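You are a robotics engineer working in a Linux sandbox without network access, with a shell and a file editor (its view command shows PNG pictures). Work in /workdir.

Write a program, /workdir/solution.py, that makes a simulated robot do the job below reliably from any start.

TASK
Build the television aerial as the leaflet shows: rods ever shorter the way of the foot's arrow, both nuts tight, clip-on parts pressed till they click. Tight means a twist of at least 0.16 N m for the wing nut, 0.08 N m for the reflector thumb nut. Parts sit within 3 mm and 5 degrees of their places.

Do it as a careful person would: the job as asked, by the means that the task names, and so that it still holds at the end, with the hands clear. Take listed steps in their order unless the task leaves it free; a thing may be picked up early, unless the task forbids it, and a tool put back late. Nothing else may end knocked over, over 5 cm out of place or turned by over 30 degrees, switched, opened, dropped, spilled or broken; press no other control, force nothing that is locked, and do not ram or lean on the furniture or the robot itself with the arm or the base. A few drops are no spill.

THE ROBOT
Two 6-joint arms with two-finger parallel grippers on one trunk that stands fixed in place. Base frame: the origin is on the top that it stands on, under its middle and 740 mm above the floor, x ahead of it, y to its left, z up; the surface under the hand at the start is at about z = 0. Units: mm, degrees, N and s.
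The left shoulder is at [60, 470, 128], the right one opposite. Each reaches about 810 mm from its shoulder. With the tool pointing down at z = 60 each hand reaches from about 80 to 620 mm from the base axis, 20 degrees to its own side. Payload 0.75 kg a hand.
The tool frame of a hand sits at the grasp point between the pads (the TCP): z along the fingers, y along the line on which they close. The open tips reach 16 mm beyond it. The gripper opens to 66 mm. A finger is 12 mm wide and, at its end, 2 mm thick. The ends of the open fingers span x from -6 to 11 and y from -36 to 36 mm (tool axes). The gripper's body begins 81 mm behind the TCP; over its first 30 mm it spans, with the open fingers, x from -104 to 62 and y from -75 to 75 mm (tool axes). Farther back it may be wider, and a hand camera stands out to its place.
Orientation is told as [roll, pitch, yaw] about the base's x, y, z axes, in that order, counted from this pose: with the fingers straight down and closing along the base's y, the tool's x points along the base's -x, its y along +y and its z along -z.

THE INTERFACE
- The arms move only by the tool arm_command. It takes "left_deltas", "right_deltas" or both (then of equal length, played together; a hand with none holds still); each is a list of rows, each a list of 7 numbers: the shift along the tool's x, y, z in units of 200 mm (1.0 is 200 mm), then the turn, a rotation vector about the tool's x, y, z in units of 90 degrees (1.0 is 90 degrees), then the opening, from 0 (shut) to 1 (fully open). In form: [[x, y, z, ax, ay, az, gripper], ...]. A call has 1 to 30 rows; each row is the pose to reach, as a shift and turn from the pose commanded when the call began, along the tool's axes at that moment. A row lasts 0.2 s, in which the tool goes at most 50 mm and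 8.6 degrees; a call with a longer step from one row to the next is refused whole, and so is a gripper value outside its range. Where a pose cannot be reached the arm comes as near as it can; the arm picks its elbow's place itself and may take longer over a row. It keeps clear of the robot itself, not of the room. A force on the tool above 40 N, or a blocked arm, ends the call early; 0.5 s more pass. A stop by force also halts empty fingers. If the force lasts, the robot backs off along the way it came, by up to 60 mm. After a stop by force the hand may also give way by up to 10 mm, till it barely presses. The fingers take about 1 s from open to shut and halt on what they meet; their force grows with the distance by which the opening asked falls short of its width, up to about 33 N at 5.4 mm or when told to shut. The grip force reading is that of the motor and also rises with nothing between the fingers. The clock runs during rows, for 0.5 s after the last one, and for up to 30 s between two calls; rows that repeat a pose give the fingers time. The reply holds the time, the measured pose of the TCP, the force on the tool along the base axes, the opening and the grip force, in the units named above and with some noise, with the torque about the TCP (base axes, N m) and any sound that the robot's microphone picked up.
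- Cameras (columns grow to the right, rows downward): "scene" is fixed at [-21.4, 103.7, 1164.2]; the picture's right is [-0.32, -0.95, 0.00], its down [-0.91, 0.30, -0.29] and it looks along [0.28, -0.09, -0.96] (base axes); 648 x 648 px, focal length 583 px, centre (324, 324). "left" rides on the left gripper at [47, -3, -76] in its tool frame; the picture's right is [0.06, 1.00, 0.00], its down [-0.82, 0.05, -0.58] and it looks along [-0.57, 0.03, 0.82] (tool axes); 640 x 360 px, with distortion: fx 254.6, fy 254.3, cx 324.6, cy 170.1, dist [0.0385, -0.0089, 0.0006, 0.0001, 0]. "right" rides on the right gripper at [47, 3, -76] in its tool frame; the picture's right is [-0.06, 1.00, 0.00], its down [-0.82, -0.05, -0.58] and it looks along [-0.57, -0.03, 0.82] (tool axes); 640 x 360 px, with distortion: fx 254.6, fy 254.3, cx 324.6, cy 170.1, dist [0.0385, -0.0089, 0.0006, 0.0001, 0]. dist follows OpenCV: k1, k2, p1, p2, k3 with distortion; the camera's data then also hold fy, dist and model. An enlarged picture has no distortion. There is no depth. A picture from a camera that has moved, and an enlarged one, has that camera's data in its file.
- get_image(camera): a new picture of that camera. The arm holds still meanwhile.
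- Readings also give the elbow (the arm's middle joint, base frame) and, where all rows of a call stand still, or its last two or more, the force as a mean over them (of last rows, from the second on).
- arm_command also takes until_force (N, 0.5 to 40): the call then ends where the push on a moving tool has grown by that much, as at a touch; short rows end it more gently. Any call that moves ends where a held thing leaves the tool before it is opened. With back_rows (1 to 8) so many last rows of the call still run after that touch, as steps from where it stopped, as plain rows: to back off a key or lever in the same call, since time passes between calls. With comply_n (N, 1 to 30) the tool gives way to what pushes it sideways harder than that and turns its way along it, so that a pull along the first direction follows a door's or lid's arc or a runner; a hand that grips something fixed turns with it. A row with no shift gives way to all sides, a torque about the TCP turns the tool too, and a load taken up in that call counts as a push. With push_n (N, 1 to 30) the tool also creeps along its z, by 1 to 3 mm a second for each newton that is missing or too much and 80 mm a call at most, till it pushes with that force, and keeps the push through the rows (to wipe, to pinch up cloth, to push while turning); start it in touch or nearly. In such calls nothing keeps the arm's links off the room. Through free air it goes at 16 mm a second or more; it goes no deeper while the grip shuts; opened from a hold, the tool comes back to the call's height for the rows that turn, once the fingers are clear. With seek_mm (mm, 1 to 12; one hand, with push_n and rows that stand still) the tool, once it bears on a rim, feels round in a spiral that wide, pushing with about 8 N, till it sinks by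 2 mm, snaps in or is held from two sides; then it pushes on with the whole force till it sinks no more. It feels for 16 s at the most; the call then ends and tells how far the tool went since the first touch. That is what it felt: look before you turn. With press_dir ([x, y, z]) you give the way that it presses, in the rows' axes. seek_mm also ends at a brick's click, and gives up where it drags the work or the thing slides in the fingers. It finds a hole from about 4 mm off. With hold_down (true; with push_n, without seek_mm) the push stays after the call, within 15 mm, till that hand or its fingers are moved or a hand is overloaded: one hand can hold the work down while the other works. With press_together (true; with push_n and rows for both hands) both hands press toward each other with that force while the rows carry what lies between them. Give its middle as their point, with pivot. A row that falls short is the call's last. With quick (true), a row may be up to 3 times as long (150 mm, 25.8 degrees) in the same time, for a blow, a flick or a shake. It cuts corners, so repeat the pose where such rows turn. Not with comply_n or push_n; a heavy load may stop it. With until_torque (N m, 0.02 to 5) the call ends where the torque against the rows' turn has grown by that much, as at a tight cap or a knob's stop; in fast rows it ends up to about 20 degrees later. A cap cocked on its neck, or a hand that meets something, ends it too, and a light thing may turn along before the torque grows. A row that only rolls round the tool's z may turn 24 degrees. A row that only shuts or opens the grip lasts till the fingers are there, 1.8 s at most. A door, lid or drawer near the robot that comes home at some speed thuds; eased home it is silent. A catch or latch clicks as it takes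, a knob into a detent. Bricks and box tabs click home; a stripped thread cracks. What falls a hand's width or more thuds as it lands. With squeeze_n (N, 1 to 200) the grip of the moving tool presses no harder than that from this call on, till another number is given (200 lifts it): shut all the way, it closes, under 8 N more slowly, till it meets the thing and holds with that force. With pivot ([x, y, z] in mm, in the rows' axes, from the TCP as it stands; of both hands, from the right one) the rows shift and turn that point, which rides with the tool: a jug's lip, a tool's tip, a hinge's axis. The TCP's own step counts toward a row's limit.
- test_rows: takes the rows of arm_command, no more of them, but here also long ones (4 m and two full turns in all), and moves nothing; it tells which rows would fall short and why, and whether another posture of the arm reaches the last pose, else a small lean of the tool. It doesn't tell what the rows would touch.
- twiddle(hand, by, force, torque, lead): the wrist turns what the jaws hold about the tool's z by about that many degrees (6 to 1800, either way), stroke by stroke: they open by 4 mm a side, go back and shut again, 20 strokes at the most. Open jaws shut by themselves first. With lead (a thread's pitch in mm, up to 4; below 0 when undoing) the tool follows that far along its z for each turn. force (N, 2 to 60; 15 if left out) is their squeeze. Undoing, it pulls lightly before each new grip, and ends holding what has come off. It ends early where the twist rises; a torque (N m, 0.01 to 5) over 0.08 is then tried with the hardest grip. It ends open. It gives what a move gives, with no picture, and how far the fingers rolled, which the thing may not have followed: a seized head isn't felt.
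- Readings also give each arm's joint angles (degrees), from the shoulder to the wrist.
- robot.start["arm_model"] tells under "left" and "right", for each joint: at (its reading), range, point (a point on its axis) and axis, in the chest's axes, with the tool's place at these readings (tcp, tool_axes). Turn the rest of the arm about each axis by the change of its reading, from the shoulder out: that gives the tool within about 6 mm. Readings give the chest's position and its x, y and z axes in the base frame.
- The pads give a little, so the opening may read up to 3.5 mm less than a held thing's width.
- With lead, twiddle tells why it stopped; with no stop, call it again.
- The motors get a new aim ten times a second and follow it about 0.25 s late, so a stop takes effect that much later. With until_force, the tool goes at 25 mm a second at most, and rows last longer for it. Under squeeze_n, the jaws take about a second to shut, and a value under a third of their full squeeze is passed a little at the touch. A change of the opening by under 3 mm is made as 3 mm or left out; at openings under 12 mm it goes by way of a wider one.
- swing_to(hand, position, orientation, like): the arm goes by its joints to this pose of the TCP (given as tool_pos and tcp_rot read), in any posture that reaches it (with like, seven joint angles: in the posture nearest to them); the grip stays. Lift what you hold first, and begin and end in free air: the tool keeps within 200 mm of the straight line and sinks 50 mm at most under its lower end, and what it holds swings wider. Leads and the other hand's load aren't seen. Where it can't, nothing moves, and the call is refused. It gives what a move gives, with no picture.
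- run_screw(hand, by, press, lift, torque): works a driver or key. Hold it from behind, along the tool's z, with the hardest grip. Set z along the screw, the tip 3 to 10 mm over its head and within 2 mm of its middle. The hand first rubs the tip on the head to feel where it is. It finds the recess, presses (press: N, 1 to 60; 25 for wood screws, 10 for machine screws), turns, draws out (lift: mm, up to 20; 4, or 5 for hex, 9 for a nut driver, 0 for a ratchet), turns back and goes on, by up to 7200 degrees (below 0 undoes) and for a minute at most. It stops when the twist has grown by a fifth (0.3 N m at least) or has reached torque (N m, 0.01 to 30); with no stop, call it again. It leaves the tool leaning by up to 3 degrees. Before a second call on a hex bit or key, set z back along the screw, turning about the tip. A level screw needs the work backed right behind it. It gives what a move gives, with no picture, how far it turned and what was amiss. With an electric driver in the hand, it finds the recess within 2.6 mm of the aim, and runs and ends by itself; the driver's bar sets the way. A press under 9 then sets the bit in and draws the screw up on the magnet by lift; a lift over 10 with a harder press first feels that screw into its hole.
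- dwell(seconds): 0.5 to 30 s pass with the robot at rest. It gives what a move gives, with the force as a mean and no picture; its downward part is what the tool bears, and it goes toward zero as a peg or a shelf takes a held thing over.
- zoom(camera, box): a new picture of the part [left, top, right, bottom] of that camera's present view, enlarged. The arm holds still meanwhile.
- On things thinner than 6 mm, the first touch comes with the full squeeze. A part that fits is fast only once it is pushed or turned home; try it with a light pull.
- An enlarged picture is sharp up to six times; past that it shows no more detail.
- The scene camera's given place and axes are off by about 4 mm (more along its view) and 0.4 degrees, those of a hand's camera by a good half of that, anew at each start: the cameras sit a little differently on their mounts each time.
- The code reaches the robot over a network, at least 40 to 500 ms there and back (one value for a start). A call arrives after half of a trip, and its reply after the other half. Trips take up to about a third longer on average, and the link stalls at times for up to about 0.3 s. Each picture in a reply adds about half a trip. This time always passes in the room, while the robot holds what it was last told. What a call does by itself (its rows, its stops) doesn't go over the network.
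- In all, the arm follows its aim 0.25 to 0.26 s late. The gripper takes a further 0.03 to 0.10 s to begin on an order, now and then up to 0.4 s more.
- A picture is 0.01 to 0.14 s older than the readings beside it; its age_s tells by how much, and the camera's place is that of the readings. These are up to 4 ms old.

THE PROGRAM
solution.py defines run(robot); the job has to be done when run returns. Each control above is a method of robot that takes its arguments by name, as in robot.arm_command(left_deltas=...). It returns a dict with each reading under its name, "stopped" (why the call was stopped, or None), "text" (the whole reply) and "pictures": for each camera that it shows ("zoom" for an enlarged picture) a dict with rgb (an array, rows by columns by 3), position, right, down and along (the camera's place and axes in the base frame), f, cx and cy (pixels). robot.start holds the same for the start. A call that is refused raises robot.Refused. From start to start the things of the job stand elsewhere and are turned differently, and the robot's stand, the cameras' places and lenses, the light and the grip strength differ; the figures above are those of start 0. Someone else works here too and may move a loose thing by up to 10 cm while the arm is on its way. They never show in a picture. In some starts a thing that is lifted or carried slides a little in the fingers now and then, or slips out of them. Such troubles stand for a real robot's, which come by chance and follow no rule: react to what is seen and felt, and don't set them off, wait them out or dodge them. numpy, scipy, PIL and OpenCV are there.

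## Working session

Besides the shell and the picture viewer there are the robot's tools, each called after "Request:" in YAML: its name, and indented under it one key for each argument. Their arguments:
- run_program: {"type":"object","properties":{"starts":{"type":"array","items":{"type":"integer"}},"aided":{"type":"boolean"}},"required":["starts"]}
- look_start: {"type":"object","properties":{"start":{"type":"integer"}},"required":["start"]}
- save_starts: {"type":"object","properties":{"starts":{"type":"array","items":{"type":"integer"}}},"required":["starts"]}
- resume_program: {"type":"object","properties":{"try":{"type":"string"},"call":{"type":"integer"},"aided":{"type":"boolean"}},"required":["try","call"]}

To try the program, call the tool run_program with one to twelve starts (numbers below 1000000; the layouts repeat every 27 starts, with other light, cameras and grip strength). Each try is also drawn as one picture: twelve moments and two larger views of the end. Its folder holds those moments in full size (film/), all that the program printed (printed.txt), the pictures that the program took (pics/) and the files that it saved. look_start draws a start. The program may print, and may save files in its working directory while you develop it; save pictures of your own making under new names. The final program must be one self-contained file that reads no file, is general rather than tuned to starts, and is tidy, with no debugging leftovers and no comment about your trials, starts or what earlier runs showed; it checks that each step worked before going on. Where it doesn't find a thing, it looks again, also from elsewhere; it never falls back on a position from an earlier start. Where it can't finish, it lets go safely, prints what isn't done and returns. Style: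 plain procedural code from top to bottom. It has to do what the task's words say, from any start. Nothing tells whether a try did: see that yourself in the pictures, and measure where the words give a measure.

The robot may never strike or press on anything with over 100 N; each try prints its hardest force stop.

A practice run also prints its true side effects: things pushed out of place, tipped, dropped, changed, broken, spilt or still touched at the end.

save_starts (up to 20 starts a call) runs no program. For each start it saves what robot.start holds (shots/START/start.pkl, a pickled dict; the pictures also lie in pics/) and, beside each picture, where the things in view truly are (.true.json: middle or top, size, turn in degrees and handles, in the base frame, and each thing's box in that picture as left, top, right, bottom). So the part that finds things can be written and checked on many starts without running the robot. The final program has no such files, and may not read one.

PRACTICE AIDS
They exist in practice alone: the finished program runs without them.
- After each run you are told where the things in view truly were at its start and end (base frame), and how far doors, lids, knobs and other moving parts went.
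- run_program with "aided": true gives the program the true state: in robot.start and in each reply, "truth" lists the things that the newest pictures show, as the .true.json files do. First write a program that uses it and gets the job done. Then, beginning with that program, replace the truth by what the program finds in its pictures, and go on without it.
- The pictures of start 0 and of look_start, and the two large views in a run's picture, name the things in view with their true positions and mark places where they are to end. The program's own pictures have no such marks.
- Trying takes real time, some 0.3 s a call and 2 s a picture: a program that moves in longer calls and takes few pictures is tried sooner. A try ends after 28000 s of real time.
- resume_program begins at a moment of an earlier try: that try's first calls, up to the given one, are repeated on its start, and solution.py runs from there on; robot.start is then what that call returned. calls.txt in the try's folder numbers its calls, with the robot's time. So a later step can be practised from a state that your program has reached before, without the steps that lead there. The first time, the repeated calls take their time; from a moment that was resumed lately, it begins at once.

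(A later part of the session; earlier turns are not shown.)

```bash
cd /workdir && cat src/20_parts.py src/30_vision.py
```

```text
# ---------------------------------------------------------------- the kit (x: the way of the arrow, z: up)

RODS = {"red": (200, -55), "orange": (188, 44), "yellow": (176, 84),
        "green": (164, 124), "blue": (152, 164), "white": (140, 202)}  # length, place on the boom
STUD_AT, DIPOLE_AT = -170, -120


def channel(x, width, leg, web, colour, gap=None):
    """An upturned U that straddles the boom; z = 0 is where it lies on the boom."""
    inner, outer = (gap or P('ch_in', 15.6)) / 2, width / 2
    return [block(x, width, (0, web), colour)] + mirrored(lambda s: [prism(
        [(s * inner, 0), (s * outer, 0), (s * outer, -leg), (s * (inner + P('ch_cw', 1.5)), -leg),
         (s * inner, P('ch_ch', 1.5) - leg)], 0, *span(x), colour)])


def walls(x, y, wall, z, colour):
    return mirrored(lambda s: [block(sorted((s * x / 2, s * (x / 2 - wall))), y, z, colour),
                               block(x - 2 * wall, sorted((s * y / 2, s * (y / 2 - wall))), z, colour)])


def rod_pieces(colour):
    half, height = RODS[colour][0] / 2, P('rod_z', 7.5)
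    return channel(14, P('rod_w', 21.6), P('rod_leg', 12.0), P('rod_top', 13.0), colour) + [
        tube((0, -half, height), (0, half, height), P('rod_d', 5.0), "metal", sides=12)]


def foot_pieces():
    top, outer, inner = P('foot_t', 10.0), P('sock_o', 30.6), P('sock_i', 22.6)
    arrow = [(P('ar0', 50.0), -4), (P('ar1', 80.0), -4), (P('ar1', 80.0), -P('ar2', 11.0)), (P('ar3', 100.0), 0),
             (P('ar1', 80.0), P('ar2', 11.0)), (P('ar1', 80.0), 4), (P('ar0', 50.0), 4)]
    across = P('sock_c', 26.6)
    return [block(240, 110, (0, top), "dark"), mark([(x, y, top) for x, y in arrow], EZ)] + mirrored(
        lambda s: [block(sorted((s * inner / 2, s * outer / 2)), across, (top, 40), "black"),
                   block(across, sorted((s * inner / 2, s * outer / 2)), (top, 40), "black")])


def mast_pieces():
    low, seat, rim = P('mast_low', 92.0), P('mast_seat', 96.0), P('mast_rim', 102.0)
    width, inner = P('mast_w', 21.6), P('mast_in', 15.6)
    return [block(20, 20, (0, low), "metal"), block(64, width, (low, seat), "black"),
            post(0, seat, 119, P('bolt_d', 4.6), "metal", sides=12), post(0, 119, 121, 4, "metal", sides=12)] + mirrored(
        lambda s: [block(64, sorted((s * inner / 2, s * width / 2)), (seat, rim), "black")])


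def boom_pieces():
    pegs = [P('p0', -120.0), P('p1', -55.0), P('p2', 44.0), P('p3', 84.0), P('p4', 124.0), P('p5', 164.0), P('p6', 202.0)]
    return [block(420, 15, (-15, 0), "metal"), hole(0, 0, P('boom_hole', 6.0)), hole(0, -15, P('boom_hole', 6.0), -1),
            post(P('stud', -170.0), 0, P('stud_h', 9.5), P('stud_d', 3.6), "metal", sides=10)] + [
        post(x, 0, P('peg_h', 2.2), P('peg_d', 3.6), "metal", sides=10) for x in pegs]


def clamp_pieces():
    web = P('cl_web', 3.0)
    return channel(30, P('cl_w', 21.6), P('cl_leg', 8.0), web, "metal") + [
        hole(0, web, P('cl_hole', 6.0)), hole(0, 0, P('cl_hole', 6.0), -1)]


def wing_nut_pieces():
    wing = [(P('w0x', 6.0), P('w0z', 2.0)), (P('w1x', 17.0), P('w1z', 9.0)), (P('w2x', 18.0), P('w2z', 17.0)),
            (P('w3x', 11.0), P('w3z', 17.0)), (P('w4x', 5.0), P('w4z', 9.0))]
    hub = P('hub_h', 9.0)
    return [post(0, 0, hub, P('hub_d', 13.6), "metal"), hole(0, hub, P('w_hole', 5.4)), hole(0, 0, P('w_hole', 5.4), -1)] + mirrored(
        lambda s: [prism([(s * x, z) for x, z in wing], 1, *span(P('wing_t', 3.0)), "metal")])


def reflector_pieces():
    back, web, width = P('rf_back', -40.0), P('rf_web', 3.0), P('rf_w', 21.6)
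    bars = (P('rf_z0', 15.0), P('rf_z1', 48.0), P('rf_z2', 80.0))
    x = P('rf_x', -34.0)
    return channel((back, P('rf_front', 10.0)), width, P('rf_leg', 11.0), web, "black") + [
        block((P('rf_p0', -40.0), P('rf_p1', -28.0)), P('rf_pw', 14.0), (web, P('rf_top', 89.0)), "black"),
        hole(0, web, P('rf_hole', 4.8))] + [
        tube((x, -125, z), (x, 125, z), P('rf_d', 6.0), "metal", sides=12) for z in bars]


def thumb_nut_pieces():
    collar = P('th_c', 4.0)
    return [post(0, 0, collar, P('th_cd', 11.0), "brass"), post(0, collar, P('th_h', 14.0), P('th_d', 15.7), "brass"),
            hole(0, P('th_h', 14.0), P('th_hole', 4.4)), hole(0, 0, P('th_hole', 4.4), -1)]


def dipole_pieces():
    floor, rim, z, x, reach = P('dp_floor', 6.0), P('dp_rim', 24.0), P('dp_z', 11.0), P('dp_x', 11.0), P('dp_r', 102.0)
    bend = [(x * np.cos(a), reach + x * np.sin(a), z) for a in np.radians([0, 45, 90, 135, 180])]
    path = [(x, 22, z)] + bend + [(-x, 22, z)]
    loop = mirrored(lambda s: [tube(np.multiply(p, (1, s, 1)), np.multiply(q, (1, s, 1)), P('dp_d', 6.0), "metal", sides=10,
                                    caps=False) for p, q in zip(path, path[1:])])
    return (channel(P('dp_l', 30.0), P('dp_w', 21.6), P('dp_leg', 12.0), P('dp_web', 3.0), "black")
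            + [block(38, 44, (P('dp_web', 3.0), floor), "black")] + walls(38, 44, P('dp_wall', 3.0), (floor, rim), "black") + loop)


def balun_pieces():
    board, nut, neck = P('bl_t', 1.6), P('bl_hex', 12.0), P('bl_neck', 27.0)
    hexagon = [(P('bl_hd', 6.4) * np.cos(a), P('bl_hd', 6.4) * np.sin(a)) for a in np.radians(np.arange(6) * 60)]
    return [block(P('bl_x', 31.0), P('bl_y', 37.0), (0, board), "board"), prism(hexagon, 2, board, nut, "mixed"),
            post(0, nut, neck, P('bl_d', 9.4), "brass"), post(0, neck, P('bl_top', 31.0), P('bl_d', 9.4), "brass", end=P('bl_e', 4.0))] + mirrored(
        lambda s: [block(P('bl_cx', 12.0), sorted((s * P('bl_c0', 9.5), s * P('bl_c1', 15.0))), (board, P('bl_cz', 5.6)), "mixed")])


def lid_pieces():
    top, skirt = P('ld_top', 3.0), P('ld_skirt', 7.0)
    x, y = P('ld_x', 43.0), P('ld_y', 49.0)
    return [block(x, y, (0, top), "grey"), hole(0, top, P('ld_hole', 10.4)), hole(0, 0, P('ld_hole', 10.4), -1)] + walls(
        x, y, 2, (-skirt, 0), "grey")


def cap_pieces():
    d, h = P('cap_d', 16.0), P('cap_h', 15.0)
    return [post(0, 0, h, d, "red"), post(0, h, P('cap_top', 17.0), d, "red", end=P('cap_e', 11.3)), hole(0, 0, P('cap_hole', 10.0), -1)]


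def finger_pieces(s, sections):
    """One finger, with y = 0 at its pad, from its cross-sections (z, x from, x to, y from, y to)."""
    rings = [[(x0, s * y0, z), (x1, s * y0, z), (x1, s * y1, z), (x0, s * y1, z)] for z, x0, x1, y0, y1 in sections]
    return [loft(a, b, "black") for a, b in zip(rings, rings[1:])]


FINGER_AS_SEEN = [(16, -1.4, 8.7, -0.4, 0.2), (-30, -14.9, 18.2, 2.7, 19.7), (-50, -29, 30, 5.5, 26), (-81, -25, 25, 7, 27)]
FINGER_HULL = [(16.3, -2, 9.3, -0.2, 1.2), (-50, -29.5, 30.5, 3, 27), (-81, -27, 27, 4, 28)]


def board_pieces():
    top, w = P('rest_top', 20.0), P('rest_w', 14.0)
    rests = [((P('rk0', 240.0), P('rk1', 445.0)), P('rky', 45.0)), ((P('dr0', -338.0), P('dr1', -302.0)), P('dry', 20.0)),
             ((P('rr0', -423.0), P('rr1', -367.0)), P('dry', 20.0))]
    x, y, a, b, c, h = P('mh_x', -255.0), P('mh_y', -112.0), P('mh_a', 11.0), P('mh_b', 17.0), P('mh_c', 9.0), P('mh_h', 18.0)
    holder = mirrored(lambda s: [block(sorted((x + s * a, x + s * b)), (y - c, y + c), (8, h), "wood"),
                                 block((x - c, x + c), sorted((y + s * a, y + s * b)), (8, h), "wood")])
    return [block(P('bd_x', 900.0), P('bd_y', 340.0), (0, 8), "mat")] + holder + [
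        block(along, (at - w / 2, at + w / 2), (8, top), "wood") for along, at in rests]


def leaflet_pieces():
    """The card on its stand; it faces -y."""
    return [prism([(0, 6), (153, 260), (153, 0), (0, 0)], 0, -210, 210, "white")]


def tray_pieces():
    return [block(P('tr_x', 170.0), P('tr_y', 340.0), (0, 8), "mat")]


PIECES = {"board": board_pieces, "tray": tray_pieces, "leaflet": leaflet_pieces, "foot": foot_pieces, "mast": mast_pieces,
          "boom": boom_pieces, "clamp": clamp_pieces,
          "wing nut": wing_nut_pieces, "reflector": reflector_pieces, "thumb nut": thumb_nut_pieces,
          "dipole": dipole_pieces, "balun": balun_pieces, "lid": lid_pieces, "cap": cap_pieces}
SHAPES = {name: make_shape(pieces(), 2.0 if name in ("board", "tray", "leaflet") else 0.7) for name, pieces in PIECES.items()}
SHAPES.update({colour: make_shape(rod_pieces(colour)) for colour in RODS})

# The leaflet's steps in order. For each part: what it goes on, its place there, the turn after which it fits again,
# and how far over its place it first meets what it goes on.
STEPS = {"mast": ("foot", (0, 0, 14), 180, 26), "boom": ("mast", (0, 0, 111), 360, 25),
         "clamp": ("boom", (0, 0, 0), 180, 10), "wing nut": ("boom", (0, 0, 3), 30, 7),
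         "reflector": ("boom", (STUD_AT, 0, 0), 360, 12), "thumb nut": ("boom", (STUD_AT, 0, 3.7), 30, 5.6),
         "dipole": ("boom", (DIPOLE_AT, 0, 0), 180, 12), "balun": ("dipole", (0, 0, 7), 180, 17),
         "lid": ("dipole", (0, 0, 25), 180, 13), "cap": ("dipole", (0, 0, 27), 30, 11),
         **{colour: ("boom", (x, 0, 0), 180, 12) for colour, (_, x) in RODS.items()}}
ROUND = ("thumb nut", "cap")
SOFT = {"cap": 4}   # parts that give in a grip, and how hard they may be squeezed

# ---------------------------------------------------------------- seeing: fit the edges of known shapes to pictures
# A body is a dict with a pose "T" and a "shape"; a camera is a dict with a pose "T".

def camera_pose(picture):
    axes = np.column_stack([picture["right"], picture["down"], picture["along"]])
    return pose(picture["position"], Rotation.from_matrix(axes).as_matrix())


def make_view(picture, camera):
    image = cv2.GaussianBlur(np.asarray(picture["rgb"], np.float32), (0, 0), 0.8)
    slope = np.linalg.norm(image[::3, 2::3][:, :-1] - image[::3, :-2:3][:, :-1], axis=2) / 2
    grain = np.median(slope / (image[::3, 2::3][:, :-1].mean(2) + 30))
    return {"camera": camera, "f": picture["f"], "centre": np.array([picture["cx"], picture["cy"]]) - 0.5,
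            "image": image, "size": np.array(image.shape[1::-1]), "faint": max(0.008, 2.0 * grain)}


def project(view, points):
    """Pixels of points that are given in the camera's frame."""
    return view["centre"] + view["f"] * points[..., :2] / np.maximum(points[..., 2:], 1e-3)


def hidden(points, eye, body, grow):
    """Which of the points (room frame) the body hides from the eye."""
    back = inv(body["T"])
    points, eye, shape = apply(back, points), apply(back, eye), body["shape"]
    rays = points - eye
    share = np.clip((shape["centre"] - eye) @ rays.T / np.sum(rays * rays, 1), 0, 1)
    near = np.linalg.norm(eye + share[:, None] * rays - shape["centre"], axis=1) < shape["radius"] + grow + 1
    out = np.zeros(len(points), bool)
    if near.any():
        normals, offsets = shape["planes"][:, :3].astype(np.float32), (shape["planes"][:, 3] + grow).astype(np.float32)
        start = points[near].astype(np.float32) @ normals.T - offsets
        fall = start - (normals @ eye.astype(np.float32) - offsets)
        cross = start / np.where(np.abs(fall) < 1e-6, np.float32(1e-6), fall)
        enter = np.maximum.reduceat(np.where(fall >= 0, cross, np.float32(0)), shape["first"], axis=1)
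        leave = np.minimum.reduceat(np.where(fall < 0, cross, np.float32(1)), shape["first"], axis=1)
        out[near] = np.any(np.minimum(leave, 1) > np.maximum(enter, 0), axis=1)
    return out


def blind(view):
    """The parts of the robot that hide things in the view; some of them ride with the camera."""
    return [dict(body, T=view["camera"]["T"] @ body["T"]) if "rides" in body else body for body in view.get("blind", ())]


def outline(view, body, others=(), most=300, border=4):
    """The body's visible edge samples: their indices, pixels, normals in the picture and depths."""
    shape = body["shape"]
    M = inv(view["camera"]["T"]) @ body["T"]
    eye = inv(M)[:3, 3]
    rays = eye - shape["points"]
    fa, fb = np.einsum("ij,ij->i", rays, shape["na"]) > 0, np.einsum("ij,ij->i", rays, shape["nb"]) > 0
    index = np.flatnonzero(np.where(shape["smooth"], fa != fb, fa | fb))
    local = apply(M, shape["points"][index])
    pixels = project(view, local)
    tangents = project(view, local + 0.1 * shape["along"][index] @ M[:3, :3].T) - pixels
    length = np.linalg.norm(tangents, axis=1)
    keep = (local[:, 2] > 20) & np.all((pixels > border) & (pixels < view["size"] - 1 - border), 1)
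    keep = np.flatnonzero(keep & (length * local[:, 2] > 0.025 * view["f"]))
    keep = keep[::1 + len(keep) // (2 * most)]
    points, eye = apply(body["T"], shape["points"][index[keep]]), view["camera"]["T"][:3, 3]
    free = ~hidden(points, eye, body, -0.06)
    for other in [*others, *blind(view)]:
        if other is not body and free.any():
            free[free] = ~hidden(points[free], eye, other, other.get("halo", -0.3))
    keep = keep[free]
    keep = keep[np.unique(np.linspace(0, len(keep) - 1, min(most, len(keep))).astype(int))]
    normals = tangents[keep, ::-1] * [1, -1] / length[keep, None]
    return index[keep], pixels[keep], normals, local[keep, 2]


def edges_across(view, pixels, normals, reach):
    """The four strongest edges along each normal: their offsets and strengths (0 to 1)."""
    steps = np.arange(-reach - 2, reach + 3, dtype=np.float32)
    aside = np.array([-2.5, 0, 2.5])[None, :, None, None] * (normals[:, ::-1] * [1, -1])[:, None, None, :]
    grid = pixels[:, None, None, :] + aside + steps[None, None, :, None] * normals[:, None, None, :]
    profile = cv2.remap(view["image"], grid.reshape(-1, len(steps), 2).astype(np.float32), None, cv2.INTER_LINEAR,
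                        borderMode=cv2.BORDER_REPLICATE).reshape(len(pixels), 3, len(steps), 3).mean(1)
    slope = np.linalg.norm(profile[:, 2:] - profile[:, :-2], axis=2) / 2
    before, here, after = slope[:, :-2], slope[:, 1:-1], slope[:, 2:]
    contrast = np.where((here >= before) & (here > after), here / (profile[:, 2:-2].mean(2) + 30), 0)
    offsets = steps[2:-2] + (after - before) / np.maximum(2 * (2 * here - before - after), 1e-6)
    best = np.argsort(-contrast, axis=1)[:, :4]
    contrast = np.take_along_axis(contrast, best, 1)
    strength = contrast ** 2 / (contrast ** 2 + (2 * view["faint"]) ** 2)
    return np.take_along_axis(offsets, best, 1), strength * (0.5 + 0.5 * contrast / (contrast[:, :1] + 1e-6))


def edge_maps(view, shrink):
    """For eight directions, how near each pixel of the shrunk picture is to an edge with that normal."""
    if ("edges", shrink) not in view:
        image = cv2.resize(view["image"], None, fx=1 / shrink, fy=1 / shrink, interpolation=cv2.INTER_AREA)
        level = 8 * (cv2.blur(image, (3, 3)).mean(2) + 30)
        gx, gy = cv2.Sobel(image, cv2.CV_32F, 1, 0), cv2.Sobel(image, cv2.CV_32F, 0, 1)
        c, s = (gx * gx - gy * gy).sum(2) / level ** 2, 2 * (gx * gy).sum(2) / level ** 2
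        power = np.hypot(c, s) + 1e-9
        strength = power / (power + (2.5 * view["faint"] * shrink ** 0.5) ** 2)
        strength *= power / cv2.dilate(power, np.ones((3, 3)))
        maps = []
        for angle in np.arange(8) * np.pi / 4:
            response = strength * np.maximum((c * float(np.cos(angle)) + s * float(np.sin(angle))) / power, 0) ** 2
            near = np.maximum(response, 0.8 * cv2.dilate(response, np.ones((3, 3))))
            maps.append(np.maximum(near, 0.45 * cv2.dilate(response, np.ones((5, 5)))))
        view["edges", shrink] = np.array(maps, np.float32)
    return view["edges", shrink]


def slide_scores(maps, layers, pixels, reach, size):
    """The mean of the maps under the pixels, for every shift of up to reach pixels."""
    total = np.zeros((2 * reach + 1, 2 * reach + 1), np.float32)
    width, height = map(int, size)
    for layer, (u, v) in zip(layers.tolist(), np.round(pixels).astype(int).tolist()):
        u0, v0, u1, v1 = max(u - reach, 0), max(v - reach, 0), min(u + reach + 1, width), min(v + reach + 1, height)
        if u1 > u0 and v1 > v0:
            total[v0 - v + reach:v1 - v + reach, u0 - u + reach:u1 - u + reach] += maps[layer][v0:v1, u0:u1]
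    return total / max(len(pixels), 1)


def directions(normals):
    return np.round(np.arctan2(normals[:, 1], normals[:, 0]) * 8 / np.pi).astype(int) % 8


def best_shift(view, pixels, normals, reach):
    """The shift of up to reach pixels that lays the samples on edges best."""
    shrink = 2 if reach < 40 else 3 if reach < 90 else 4
    small = int(reach / shrink) + 1
    maps = edge_maps(view, shrink)
    scores = slide_scores(maps, directions(normals), (pixels + 0.5) / shrink - 0.5, small, maps.shape[:0:-1])
    steps = np.arange(-small, small + 1)
    scores -= 0.06 * np.hypot(*np.meshgrid(steps, steps)) / small
    v, u = np.unravel_index(np.argmax(scores), scores.shape)
    return np.array([steps[u], steps[v]]) * shrink


def cross_matrix(v):
    return np.array([[0, -v[2], v[1]], [v[2], 0, -v[0]], [-v[1], v[0], 0]])


def tie(a, b, mm, degrees, relative=None):
    """What is known beforehand: b stays at its pose relative to a (or to the room) within so much."""
    if relative is None:
        relative = b["T"].copy() if a is None else inv(a["T"]) @ b["T"]
    return a, b, relative, 1 / np.concatenate([np.broadcast_to(mm, 3), np.radians(np.broadcast_to(degrees, 3))])


def solve_poses(matches, ties, free, blur):
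    """One Gauss-Newton step on the free poses; edges count by how near they are, on the scale blur."""
    slot = {id(node): slice(6 * i, 6 * i + 6) for i, node in enumerate(free)}
    H, g = 1e-9 * np.eye(6 * len(free)), np.zeros(6 * len(free))

    def add(terms, residual, weight):
        terms = [(slot[id(node)], J) for node, J in terms if id(node) in slot]
        for rows, J in terms:
            g[rows] += J.T @ (weight * residual)
            for columns, K in terms:
                H[rows, columns] += J.T @ (weight[:, None] * K)

    for m in matches:
        view, body, normals = m["view"], m["body"], m["normals"]
        M = inv(view["camera"]["T"]) @ body["T"]
        local = apply(M, m["points"])
        scale = view["f"] / local[:, 2]
        miss = np.sum(project(view, local) * normals, 1)[:, None] - m["at"]
        sigma = np.hypot(0.6, 0.08 * scale)
        off = miss if m["guide"] is None else m["guide"][:, None] - m["at"]
        odds = m["strength"] * np.exp(-0.5 * (off / np.maximum(sigma, blur * m["reach"])[:, None]) ** 2)
        residual = np.sum(odds * miss, 1) / (odds.sum(1) + 1e-9)
        m.update(guide=None, weight=odds.sum(1) / (odds.sum(1) + 0.15), residual=residual, sigma=sigma)
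        G = scale[:, None] * np.column_stack([normals, -np.sum(normals * local[:, :2], 1) / local[:, 2]])
        B = G @ M[:3, :3]
        weight = m["weight"] / (9 * np.maximum(sigma, 0.5 * blur * m["reach"]) ** 2)
        add([(body, np.hstack([B, np.cross(m["points"], B)])), (view["camera"], np.hstack([-G, np.cross(G, local)]))],
            residual, weight)
        m["terms"] = (B, G, local, weight)
    for a, b, relative, stiffness in ties:
        error = inv(relative if a is None else a["T"] @ relative) @ b["T"]
        back = inv(relative)
        R = back[:3, :3]
        lever = np.block([[R, cross_matrix(back[:3, 3]) @ R], [np.zeros((3, 3)), R]])
        add([(b, np.eye(6)), (a, -lever)], np.concatenate([error[:3, 3], rotvec(error)]), stiffness ** 2)
    step = -np.linalg.solve(H, g)
    for node in free:
        d = step[slot[id(node)]]
        node["T"] = node["T"] @ pose(d[:3], cv2.Rodrigues(d[3:])[0])
    return H


def outlines(views, bodies, others, most, search):
    """Each body's outline in each view, slid by up to search mm onto the edges there; a "group" slides as one."""
    for view in views:
        groups = {}
        for body in bodies:
            line = outline(view, body, others, most)
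            if len(line[0]) >= 8:
                groups.setdefault(body.get("group", id(body)), []).append((body, *line))
        for group in groups.values():
            pixels, normals, depths = (np.concatenate([line[k] for line in group]) for k in (2, 3, 4))
            shift = best_shift(view, pixels, normals, search * view["f"] / np.median(depths)) if search else 0
            for body, index, pixels, normals, _ in group:
                yield view, body, index, pixels + shift, normals


def fit(views, bodies, free, ties, others=(), search=0.0, rounds=(10, 5, 3), most=300):
    """Moves the free bodies and cameras till the bodies' edges lie on the pictures' edges.

    Notes in each body which share of its edges was "matched", out of how many "seen"."""
    others = list(others) + [b for b in bodies if not any(b is o for o in others)]
    for turn, reach in enumerate(rounds):
        matches = []
        for view, body, index, pixels, normals in outlines(views, bodies, others, most, search * (turn == 0)):
            offsets, strength = edges_across(view, pixels, normals, reach)
            guide = np.sum(pixels * normals, 1)
            matches.append({"view": view, "body": body, "points": body["shape"]["points"][index], "index": index,
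                            "normals": normals, "at": guide[:, None] + offsets, "strength": strength,
                            "guide": guide, "reach": reach})
        for blur in (0.5, 0.4, 0.3, 0.2):
            information = solve_poses(matches, ties, free, blur)
    for body in bodies:
        weights = np.concatenate([m["weight"] for m in matches if m["body"] is body] + [[]])
        body["seen"], body["matched"] = len(weights), np.mean(weights > 0.5) if len(weights) else 0.0
    return information, matches
```

```bash
cd /workdir && cat src/40_space.py src/50_arm.py src/60_look.py
```

```text
# ---------------------------------------------------------------- the room, and what would touch what

WORLD = {}                             # name -> body, for all that stands on the bench
ARM = {hand: {} for hand in HANDS}     # what is known of each arm
FINGERS = {s: make_shape(finger_pieces(s, FINGER_HULL)) for s in (1, -1)}
FINGERS_SEEN = {s: make_shape(finger_pieces(s, FINGER_AS_SEEN)) for s in (1, -1)}
FINGERTIPS = {s: make_shape(finger_pieces(s, FINGER_AS_SEEN[:2])) for s in (1, -1)}
PALM = make_shape([block(46, 152, (-108, -70), "black"), block((20, 57), 26, (-88, -66), "black"),
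                   block((-105, -20), 54, (-132, -90), "black"), post(0, -235, -105, 76, "black", sides=8)], 5.0)
TURNING_PALM = make_shape([post(0, -135, -66, 215, "black", sides=12), post(0, -235, -135, 76, "black", sides=8)], 8.0)
UPPER_LINK = make_shape([tube((0, 0, 60), (0, 0, 300), 84, "black", sides=8),
                         tube((-20, 0, 300), (100, 0, 300), 100, "black", sides=8)], 15.0)
LOWER_LINK = make_shape([tube((0, 0, 0), (0, 0, 215), 70, "black", sides=8)], 10.0)
ARM_BASE = make_shape([post(0, 0, 14, 220, "black", sides=8), post(0, 14, 80, 144, "black", sides=8),
                       post(0, 80, 165, 130, "black", sides=8), block((-195, -60), 105, (0, 78), "black")], 5.0)
TRUNK = make_shape([post(0, 0, 55, 115, "black", sides=8), tube((0, 0, 30), (-150, 0, 760), 70, "black", sides=8)], 10.0)
WALLS = make_shape([block((-900, -835), (-700, 500), (0, 900), "white"), block(1800, (440, 500), (0, 900), "white")], 100.0)


def body_at(T, shape, **more):
    return {"T": T, "shape": shape, **more}


def robot_stands():
    stands = {hand: small_pose(ARM[hand]["model"][9:15]) for hand in HANDS}
    return [body_at(stands["left"], TRUNK)] + [body_at(T @ pose(SHOULDER[hand] * [1, 1, 0]), ARM_BASE) for hand, T in stands.items()]


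def fixtures():
    """What stands in the way besides the things on the bench."""
    return robot_stands() + ([body_at(WORLD["board"]["T"], WALLS)] if "board" in WORLD else [])


def finger_bodies(T, width, shapes=FINGERS):
    return [body_at(T @ pose(EY * s * width / 2), shape) for s, shape in shapes.items()]


def link_bodies(hand, q):
    model = ARM[hand]["model"]
    stand, frames = small_pose(model[9:15]), links(hand, q + joint_errors(model, q))
    return [body_at(stand @ frames[1], UPPER_LINK), body_at(stand @ frames[2], LOWER_LINK)]


def arm_bodies(hand):
    """The arm as it stands now, without what it holds."""
    arm = ARM[hand]
    return finger_bodies(arm["T"], arm["width"]) + [body_at(arm["T"], PALM)] + link_bodies(hand, arm["q"])


def standing(*but):
    """The things on the bench that no hand holds, but for the named ones."""
    held = [arm["held"] for arm in ARM.values()]
    return [body for name, body in WORLD.items() if name not in but and name not in held]


def middle(body):
    return apply(body["T"], body["shape"]["centre"])


def lowest(body):
    return (body["shape"]["corners"] @ body["T"][2, :3]).min() + body["T"][2, 3]


def clearance(movers, obstacles, enough):
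    """The least gap between the two lists of bodies (below zero: overlap), told up to enough."""
    least = enough
    if not obstacles:
        return least
    centres = np.array([middle(b) for b in obstacles])
    radii = np.array([b["shape"]["radius"] for b in obstacles])
    for mover in movers:
        apart = np.linalg.norm(centres - middle(mover), axis=1) - radii - mover["shape"]["radius"]
        for i in np.flatnonzero(apart < enough):
            for a, b in ((mover, obstacles[i]), (obstacles[i], mover)):
                shape, reach = b["shape"], max(least, 0)
                points = apply(inv(b["T"]) @ a["T"], a["shape"]["probes"])
                points = points[np.all((points > shape["low"] - reach) & (points < shape["high"] + reach), 1)]
                if len(points):
                    least = min(least, depth_outside(shape, points).min())
    return least


def hand_fits(hand, T, width, obstacles, margin, bulk=None):
    """Whether the fingers at T keep the margin, and the rest of the arm a wider one."""
    bulk = margin + 6 if bulk is None else bulk
    q = joints_for(hand, T)
    fingers, palm, (upper, lower) = finger_bodies(T, width), body_at(T, PALM), link_bodies(hand, q)
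    return (joint_room(q) > 0 and min(map(lowest, fingers)) > min(margin, 0.8) and lowest(palm) > bulk
            and clearance(fingers, obstacles, margin) >= margin and clearance([palm], obstacles, bulk) >= bulk
            and clearance([upper, lower], [b for b in obstacles if b["shape"] is not ARM_BASE], bulk) >= bulk
            and (q[4] < 60 or clearance([palm], [lower], 5) >= 5) and (q[2] < 130 or clearance([palm], [upper], 5) >= 5))


# ---------------------------------------------------------------- moving the arms
# Poses are true ones in the room; joint angles are as the motors read them.

RIG = {"heard": ""}
FULL_WIDTH = 66.0
PAD = np.array([3.0, 0.0, 16.0])   # the middle of the fingers' ends, in the tool's frame
REST = np.array([-8.0, -42.0, 122.0, 0.0, 95.0, 0.0])
STIFFNESS = np.array([43.0, 265.0, 227.0, 10.0, 37.0, 10.4])  # N m per radian
MODEL_SPREAD = np.array([3.0] * 6 + [0.5] * 3 + [12, 12, 2, 0.2, 0.2, 0.4] + [2, 2, 2, 0.3, 0.3, 0.3])


class Trouble(Exception):
    """A step has not worked."""


def small_pose(six):
    return pose(six[:3], cv2.Rodrigues(np.radians(six[3:]))[0])


def joint_errors(model, q):
    """What the joints truly stand at beyond their readings: a fixed part, and a droop under the arm's weight."""
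    upper, fore = np.sin(np.radians(q[..., 1] + 11)), np.sin(np.radians(q[..., 1] + q[..., 2]))
    tool, none = np.sin(np.radians(q[..., 1] + q[..., 2] + q[..., 4])), np.zeros_like(upper)
    droop = [none, model[6] * (0.6 * upper + 0.4 * fore), model[7] * fore, none, model[8] * tool, none]
    return model[:6] + np.stack(droop, -1)


def modelled_pose(hand, q, model):
    return small_pose(model[9:15]) @ links(hand, q + joint_errors(model, q))[-1] @ small_pose(model[15:])


def pose_for(hand, q):
    return ARM[hand]["trim"] @ modelled_pose(hand, q, ARM[hand]["model"])


def joints_for(hand, T):
    model = ARM[hand]["model"]
    q = posture(hand, inv(ARM[hand]["trim"] @ small_pose(model[9:15])) @ T @ inv(small_pose(model[15:])))
    return q - joint_errors(model, q - joint_errors(model, q))


def update_pose(hand):
    arm = ARM[hand]
    arm["T"] = pose_for(hand, arm["q"])
    if arm["held"]:
        WORLD[arm["held"]]["T"] = arm["T"] @ arm["grip"]


def take_readings(reply):
    RIG["heard"] += str(reply.get("heard", ""))
    for hand, arm in ARM.items():
        arm["q"] = posture(hand, tool_pose(reply[hand + "_tool_pos"], reply[hand + "_tcp_rot"]))
        arm["width"] = reply[hand + "_grip_width"]
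        arm["force"] = np.array(reply.get(hand + "_mean force", reply[hand + "_wrist_force"]))
        arm["torque"] = np.array(reply[hand + "_ft_torque"])
        update_pose(hand)
    return reply


def connect(robot):
    RIG["robot"] = robot
    for hand, arm in ARM.items():
        arm.update(model=np.zeros(len(MODEL_SPREAD)), trim=np.eye(4), held=None, hold=None, among=None, opening=FULL_WIDTH, known=False,
                   bias=np.zeros(6), samples=[])
    take_readings(robot.start)
    for hand, arm in ARM.items():
        lose_command(hand)
        arm["mount"] = inv(arm["T"]) @ camera_pose(robot.start["pictures"][hand])
    RIG["arms at start"] = arm_bodies("left") + arm_bodies("right") + fixtures()


def command_for(hand, q, way=0):
    """The command at which the joints come to rest at q, after turning this way (-1, 0 or 1 each) against friction."""
    reach = np.sin(np.radians(q[1] + 11))
    sag, sticking = np.array([0, 0.58 + 0.9 * reach, 0.37, 0, 0.05, 0]), np.array([0.17, 0.46 + 0.58 * reach, 0.37, 0.16, 0.16, 0.17])
    return q - sag - ARM[hand]["bias"] + sticking * way


def lose_command(hand):
    """After a stop or a feeling move, the arm's command is only known to be near where the arm stands."""
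    arm = ARM[hand]
    arm.update(goal=arm["q"], sent=command_for(hand, arm["q"]), known=False)


def row_for(start, T, opening):
    step = inv(start) @ T
    return [*(step[:3, 3] / 200), *(rotvec(step) / (np.pi / 2)), opening / FULL_WIDTH]


def play(hand, commands, **options):
    """Sends joint commands as rows of tool poses, with rows in between where a step is too long."""
    arm = ARM[hand]
    while len(commands):
        start, rows = links(hand, arm["sent"])[-1], []
        q, T = arm["sent"], start
        while len(commands) and len(rows) < 30 and gap(start, T)[1] < 150:
            mm, degrees = gap(T, links(hand, commands[0])[-1])
            only_roll = np.allclose(q[:5], commands[0][:5])
            parts = int(max(mm / 40, degrees / (22 if only_roll or options.get("quick") else 7.5))) + 1
            q = q + (commands[0] - q) / parts
            commands = commands[1:] if parts == 1 else commands
            T = links(hand, q)[-1]
            rows.append(row_for(start, T, arm["opening"]))
        reply = take_readings(RIG["robot"].arm_command(**{hand + "_deltas": rows}, **options))
        arm["sent"] = q
        if reply["stopped"]:
            lose_command(hand)
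            raise Trouble(f"the {hand} arm was stopped: {reply['stopped']}")


def leading(hand, postures):
    """Commands that take the joints through the postures, each a little ahead by what friction holds back."""
    turned, way, commands = ARM[hand]["q"], np.zeros(6), []
    for q in postures:
        moved = np.abs(q - turned) > (0.06, 0.15, 0.15, 0.1, 0.12, 0.1)
        way, turned = np.where(moved, np.sign(q - turned), way), np.where(moved, q, turned)
        commands.append(command_for(hand, q, way))
    return commands


def follow(hand, postures, free=True):
    """Goes through the postures and eases off at the end, so that the joints do not creep on."""
    arm, commands = ARM[hand], leading(hand, postures)
    arm["goal"] = postures[-1]
    play(hand, commands + commands[-1:] * 2 + [command_for(hand, postures[-1])])
    miss = arm["q"] - postures[-1]
    if free and arm["known"]:
        arm["bias"] = arm["bias"] + 0.1 * np.clip(miss, -0.4, 0.4)
    elif free:
        arm["sent"] = arm["sent"] + 0.6 * np.clip(miss, -1.5, 1.5)


def line_postures(hand, start, end, pace):
    mm, degrees = gap(start, end)
    count = int(max(mm, 4 * degrees) / pace) + 1
    return list(joints_for(hand, np.array([between(start, end, (i + 1) / count) for i in range(count)])))


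def move(hand, T, pace=8.0, free=True):
    """Goes to T in a straight line, at pace mm a row; free tells that nothing is touched there."""
    postures = line_postures(hand, pose_for(hand, ARM[hand]["goal"]), T, pace)
    if joint_room(np.array(postures)).min() < -4:
        raise Trouble(f"the {hand} arm does not reach that far")
    follow(hand, postures, free)


def settle(hand, T, within, free=True):
    """Goes to T, and again while the fingertips miss it by more than so many mm along the tool's axes."""
    for tries in range(6):
        miss = apply(inv(T) @ ARM[hand]["T"], PAD) - PAD
        if tries == 5 or np.all(np.abs(miss) < within) and gap(T, ARM[hand]["T"])[1] < 2.5:
            return miss
        if tries == 2:
            regain_command(hand)
        move(hand, T, 3.0, free)


def set_fingers(hand, width, **options):
    arm, width = ARM[hand], float(np.clip(width, 0, FULL_WIDTH))
    if width != arm["opening"] or width > arm["width"] + 5:
        arm["opening"] = width
        play(hand, [arm["sent"]] * 2, **options)


def regain_command(hand):
    """Tells the arm anew which pose to hold, since commands that build on each other drift."""
    arm = ARM[hand]
    q = command_for(hand, arm["q"])
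    T = links(hand, q)[-1]
    try:
        reply = take_readings(RIG["robot"].swing_to(hand=hand, position=T[:3, 3].tolist(), like=np.insert(q, 2, 0).tolist(),
                                                    orientation=tool_angles(T).tolist()))
    except RIG["robot"].Refused:
        return
    arm.update(goal=arm["q"], sent=q, known=not reply["stopped"])


def guard_allows(hand, T, back):
    """Near the robot's own body, asks whether the arm would go to T, coming along its fingers from so far back."""
    if clearance(finger_bodies(T, 30) + [body_at(T, PALM)], robot_stands(), 90) >= 90:
        return True
    ends = [command_for(hand, joints_for(hand, T @ pose(-mm * EZ))) for mm in (back, -8)]
    postures = np.vstack([np.linspace(ARM[hand]["sent"], raised(hand, ends[0], 110, -50), 11), ends])
    poses = links(hand, postures)[-1]
    rows = np.array([row_for(poses[0], T, 30) for T in poses[1:]])
    for before, row in zip(rows, rows[1:]):
        row[3:6] = min(row[3:6], row[3:6] - 4 * unit(row[3:6]), key=lambda turn: np.linalg.norm(turn - before[3:6]))
    try:
        short = RIG["robot"].test_rows(**{hand + "_deltas": rows.tolist()}).get(hand + " hand would fall short", "")
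    except RIG["robot"].Refused:
        return False
    return "other arm" in short or not any(row in short.split("(")[0] for row in ("11", "12"))


def joint_line(hand, a, b, spacing):
    """Postures from a to b, so close that no part of the hand or its load goes further than spacing."""
    arm = ARM[hand]
    lever = max(110, WORLD[arm["held"]]["shape"]["radius"]) if arm["held"] else 110
    poses = links(hand, np.linspace(a, b, 5))[-1]
    length = sum(mm + lever * np.radians(degrees) for mm, degrees in map(gap, poses, poses[1:]))
    return np.linspace(a, b, int(length / spacing) + 2)[1:]


def arm_at(hand, q):
    """The fingers, the palm and the two links of the arm in this posture, and then what it holds."""
    arm, T = ARM[hand], pose_for(hand, q)
    load = [body_at(T @ arm["grip"], SHAPES[arm["held"]])] if arm["held"] else []
    return finger_bodies(T, arm["width"]) + [body_at(T, PALM)] + link_bodies(hand, q) + load


def others_arm(hand):
    return arm_at(OTHER[hand], ARM[OTHER[hand]]["q"])


def posture_is_free(hand, q, room):
    """Whether the arm and its load keep so far from all things, and twice as far from the other arm."""
    obstacles, mine = standing() + fixtures(), arm_at(hand, q)
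    load = mine[5:]
    return (hand_fits(hand, mine[2]["T"], ARM[hand]["width"], obstacles, room, room)
            and clearance(mine, others_arm(hand), 2 * room) >= 2 * room
            and (not load or lowest(load[0]) >= room and clearance(load, obstacles + mine[3:5], room) >= room))


def route_is_free(hand, route, ends, margin):
    """Whether the arm keeps the margin all the way; near the ends (poses of the tool) less will do."""
    qs = np.vstack([joint_line(hand, a, b, 14) for a, b in zip(route, route[1:])])
    poses = pose_for(hand, qs)
    for i in np.argsort(np.arange(1, len(qs) + 1) * 0.618 % 1):
        from_end = min(mm + 2 * degrees for mm, degrees in (gap(poses[i], end) for end in ends))
        if from_end > 3 and not posture_is_free(hand, qs[i], min(margin, 0.5 + 0.2 * from_end)):
            return False
    return True


def raised(hand, q, rise, inward):
    """The posture with the wrist higher and nearer to the shoulder, and the tool as level as it was."""
    T = links(hand, q)[-1]
    toward = unit((SHOULDER[hand] - T[:3, 3]) * [1, 1, 0])
    return np.clip(posture(hand, shifted(T, rise * EZ + inward * toward)), JOINT_RANGE[:, 0] + 1, JOINT_RANGE[:, 1] - 1)


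def explored_route(hand, start, end, tries):
    """Grows a tree of free moves from either end, till the two can be joined."""
    trees, ends, dice = ([[start]], [[end]]), pose_for(hand, np.array([start, end])), np.random.default_rng(0)
    weights = np.array([1, 1, 1, 0.5, 0.5, 0.35])
    for _ in range(tries):
        aim = start + dice.random(6) * (end - start) + dice.normal(size=6) * 22 / weights
        aim, ways = np.clip(aim, JOINT_RANGE[:, 0] + 1, JOINT_RANGE[:, 1] - 1), []
        for tree in trees:
            way = min(tree, key=lambda way: np.linalg.norm((aim - way[-1]) * weights))
            step = aim - way[-1]
            q = way[-1] + step * min(1, dice.uniform(5, 35) / np.linalg.norm(step * weights))
            if route_is_free(hand, [way[-1], q], ends, 8):
                tree.append(way + [q])
            ways.append(tree[-1] if tree[-1][-1] is q else way)
        if route_is_free(hand, [ways[0][-1], ways[1][-1]], ends, 8):
            return ways[0] + ways[1][::-1]
    return None


def find_route(hand, start, end, apart, tries):
    """Postures that lead from start to end: by the shortest of some plain detours, or else by exploring."""
    if clearance(arm_at(hand, end), others_arm(hand), apart) < apart or not posture_is_free(hand, end, 0.5):
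        return None
    detours = [(0, 0), (50, 0), (100, 30), (160, 70), (60, 100), (220, 140), (140, 200), (120, -70)]
    ups, downs = ([[raised(hand, q, *detour)] if any(detour) else [] for detour in detours] for q in (start, end))
    routes = [[start] + a + b + [end] for a, b in itertools.product(ups, downs)]
    routes += [[start] + a + [np.r_[a[0][:5], end[5]]] + b + [end] for a, b in zip(ups[1:], downs[1:])]
    routes += [[start] + a + [np.r_[b[0][:5], start[5]]] + b + [end] for a, b in zip(ups[1:], downs[1:])]
    routes.sort(key=lambda route: np.abs(np.diff(route, axis=0))[:, :3].sum())
    ends = pose_for(hand, np.array([start, end]))
    free = (route for margin in (22, 10) for route in routes if route_is_free(hand, route, ends, margin))
    return next(free, None) or explored_route(hand, start, end, tries)


def try_travel(hand, T, tries=0, ask_for_way=True):
    """Takes the hand through free air to T; the other arm makes way if it has to. Tells whether there is a way."""
    arm, other = ARM[hand], OTHER[hand]
    end = joints_for(hand, T)
    if arm["known"] and np.abs(end - arm["goal"]).max() < 0.5:
        return True
    if np.linalg.norm(T[:3, 3] - arm["T"][:3, 3]) > 100:
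        arm["trim"] = np.eye(4)
        update_pose(hand)
        end = joints_for(hand, T)
    may_ask = ask_for_way and not ARM[other]["held"] and not ARM[other]["among"] and not resting(other)
    route = may_ask and find_route(hand, arm["goal"], end, 50, 0)
    if not route and may_ask:
        try_travel(other, rest_pose(other), tries, False)
    route = route or find_route(hand, arm["goal"], end, 18, tries)
    if not route:
        return False
    regain_command(hand)
    postures = []
    for a, b in zip(route, route[1:]):
        shares = np.linspace(0, 1, len(joint_line(hand, a, b, 24 if arm["held"] else 32)) + 3)[1:]
        postures += [a + (b - a) * (0.5 - 0.5 * np.cos(np.pi * t)) for t in shares]
    follow(hand, postures)
    if np.abs(arm["q"] - end).max() > 4:
        lose_command(hand)
        raise Trouble(f"the {hand} arm has not arrived")
    return True


def travel(hand, T):
    if not try_travel(hand, T, 400):
        raise Trouble(f"the {hand} arm has no free way")


def travel_to_any(hand, poses):
    """Takes the hand to the first of the poses to which there is a way, and opens it there. Tells whether there is one."""
    first, again = itertools.tee(itertools.islice((T for T in poses if guard_allows(hand, T, 0)), 6))
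    arrived = any(try_travel(hand, T) for T in first) or any(try_travel(hand, T, 150) for T in itertools.islice(again, 2))
    if arrived:
        set_fingers(hand, FULL_WIDTH)
    return arrived


def rest_pose(hand):
    return modelled_pose(hand, REST, ARM[hand]["model"])


def resting(hand):
    return np.abs(ARM[hand]["goal"] - REST).max() < 3


def rest(hand):
    if not resting(hand):
        travel(hand, rest_pose(hand))


# ---------------------------------------------------------------- taking pictures

SCENE = {}   # the fixed camera
BENCH = np.array([(x, y, z) for x in (10, 620) for y in (-700, 600) for z in (0, 60)], float)


def zoom(camera, box):
    return RIG["robot"].zoom(camera=camera, box=[round(float(edge), 1) for edge in box])["pictures"]["zoom"]


def scene_view(points=BENCH, scale=3):
    """The fixed camera's view of all the points, pieced together from enlarged pictures."""
    whole, side = SCENE["picture"], 648 // scale
    centre = np.array([whole["cx"], whole["cy"]])
    pixels = project({"f": whole["f"], "centre": centre}, apply(inv(SCENE["T"]), points))
    low, high = np.clip(pixels.min(0), 0, 640).astype(int), np.clip(pixels.max(0) + 1, 8, 648).astype(int)
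    hull, size = cv2.convexHull(pixels.astype(np.float32)), np.maximum(high - low, 8) * scale
    image = np.zeros((size[1], size[0], 3), np.uint8)
    for corner in itertools.product(*(np.minimum(range(a, max(b, a + 1), side), 648 - side) for a, b in zip(low, high))):
        square = np.float32(corner + side * np.array([(0, 0), (1, 0), (1, 1), (0, 1)]))
        if cv2.intersectConvexConvex(hull, square)[0] > 0:
            tile = zoom("scene", [*corner, *square[2]])
            gain = whole["f"] * scale / tile["f"]
            shift = (centre - low) * scale - 0.5 - gain * (np.array([tile["cx"], tile["cy"]]) - 0.5)
            cv2.warpAffine(tile["rgb"], np.c_[gain * np.eye(2), np.round(shift, 2)], tuple(size.tolist()), image,
                           cv2.INTER_NEAREST, cv2.BORDER_TRANSPARENT)
    cx, cy = (centre - low) * scale
    view = make_view({"rgb": image, "f": whole["f"] * scale, "cx": cx, "cy": cy}, SCENE)
    view["blind"] = arm_bodies("left") + arm_bodies("right") + robot_stands()
    return view


def hand_camera(hand):
    arm = ARM[hand]
    return {"T": arm["T"] @ arm["mount"], "hand": hand, "q": arm["q"]}


def hand_view(camera, aim=None, size=None):
    """A hand camera's view of so many mm round the aim, or all that it sees."""
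    box = [0, 0, 640, 360]
    if aim is not None:
        local = apply(inv(camera["T"]), aim)
        flat = local[:2] / max(local[2], 1)
        pixel = np.array([324.6, 170.1]) + 254.5 * flat * (1 + 0.035 * min(flat @ flat, 2))
        half = np.clip(0.5 * size * 254.5 / max(local[2], 1), 30, 180) * np.array([16 / 9, 1])
        pixel = np.clip(pixel, half, np.array([640, 360]) - half)
        box = [*(pixel - half), *(pixel + half)]
    return dict(make_view(zoom(camera["hand"], box), camera), blind=blind_spots(camera))


def blind_spots(camera):
    """What of the robot may hide things from a hand's camera; its own fingers go with the camera."""
    arm = ARM[camera["hand"]]
    fingers = finger_bodies(inv(arm["mount"]), arm["width"], FINGERS_SEEN)
    other = arm_bodies(OTHER[camera["hand"]])
    return ([dict(body, rides=True, halo=1.0) for body in fingers]
            + [dict(body, halo=2.0) for body in other] + robot_stands())


def viewpoints(hand, aim, distances, elevations, points=()):
    """The reachable tool poses from which the hand's camera sees the aim, and as many of the points as can be."""
    arm, poses = ARM[hand], []
    rays = [inv(arm["mount"] @ pose(R=rot(EX, pitch))) for pitch in ((8, 21) if len(points) else (8,))]
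    for distance, elevation, azimuth, ray in itertools.product(distances, elevations, range(0, 360, 20), rays):
        back = rot(EZ, azimuth) @ rot(EY, -elevation) @ EX
        T = frame(aim + distance * back, rot(EZ, azimuth) @ EY, -back)
        poses.append(T @ joint_turn(2, np.arange(0, 360, 30)) @ ray)
    poses = np.concatenate(poses)
    qs = joints_for(hand, poses)
    poses, qs = poses[joint_room(qs) > 3], qs[joint_room(qs) > 3]
    cost = np.abs(qs - arm["q"]) @ [1, 1, 1, 0.5, 0.5, 0.2] + 8 * np.maximum(15 - joint_room(qs), 0) + 1.5 * np.abs(qs[:, 3])
    if len(points):
        screens = [body for body in standing() + fixtures() if np.linalg.norm(middle(body) - aim) < 120 + body["shape"]["radius"]]
        shares = np.array([seen_share(hand, T, FULL_WIDTH, points, screens) for T in poses])
        good = shares > 0.55 * shares.max(initial=0)
        poses, cost = poses[good], (cost - 700 * shares)[good]
    return poses[np.argsort(cost)]


def seen_share(hand, T, width, points, screens):
    """Which share of the points the hand's camera would see with the tool at T."""
    camera = T @ ARM[hand]["mount"]
    local = apply(inv(camera), points)
    inside = np.all(np.abs(local[:, :2]) < local[:, 2:] * [1.05, 0.6], 1)
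    return np.mean(inside & in_sight(camera[:3, 3], points, finger_bodies(T, width - 3, FINGERS_SEEN) + screens))


def in_sight(eye, points, bodies):
    free = np.ones(len(points), bool)
    for body in bodies:
        free &= ~hidden(points, eye, body, -0.3)
    return free


def go_and_look(hand, aim, distances=(270,), elevations=(70, 55), points=(), margin=30):
    """Takes the hand to where its camera sees the aim from above. Tells whether there is such a place."""
    obstacles, mount = standing() + fixtures(), ARM[hand]["mount"]
    return travel_to_any(hand, (T for T in viewpoints(hand, aim, distances, elevations, points)
                                if T[2, 3] > 15 + 4 * margin and hand_fits(hand, T, FULL_WIDTH, obstacles, margin)
                                and in_sight((T @ mount)[:3, 3], np.array([aim + 30 * EZ]), fixtures()).all()))
```

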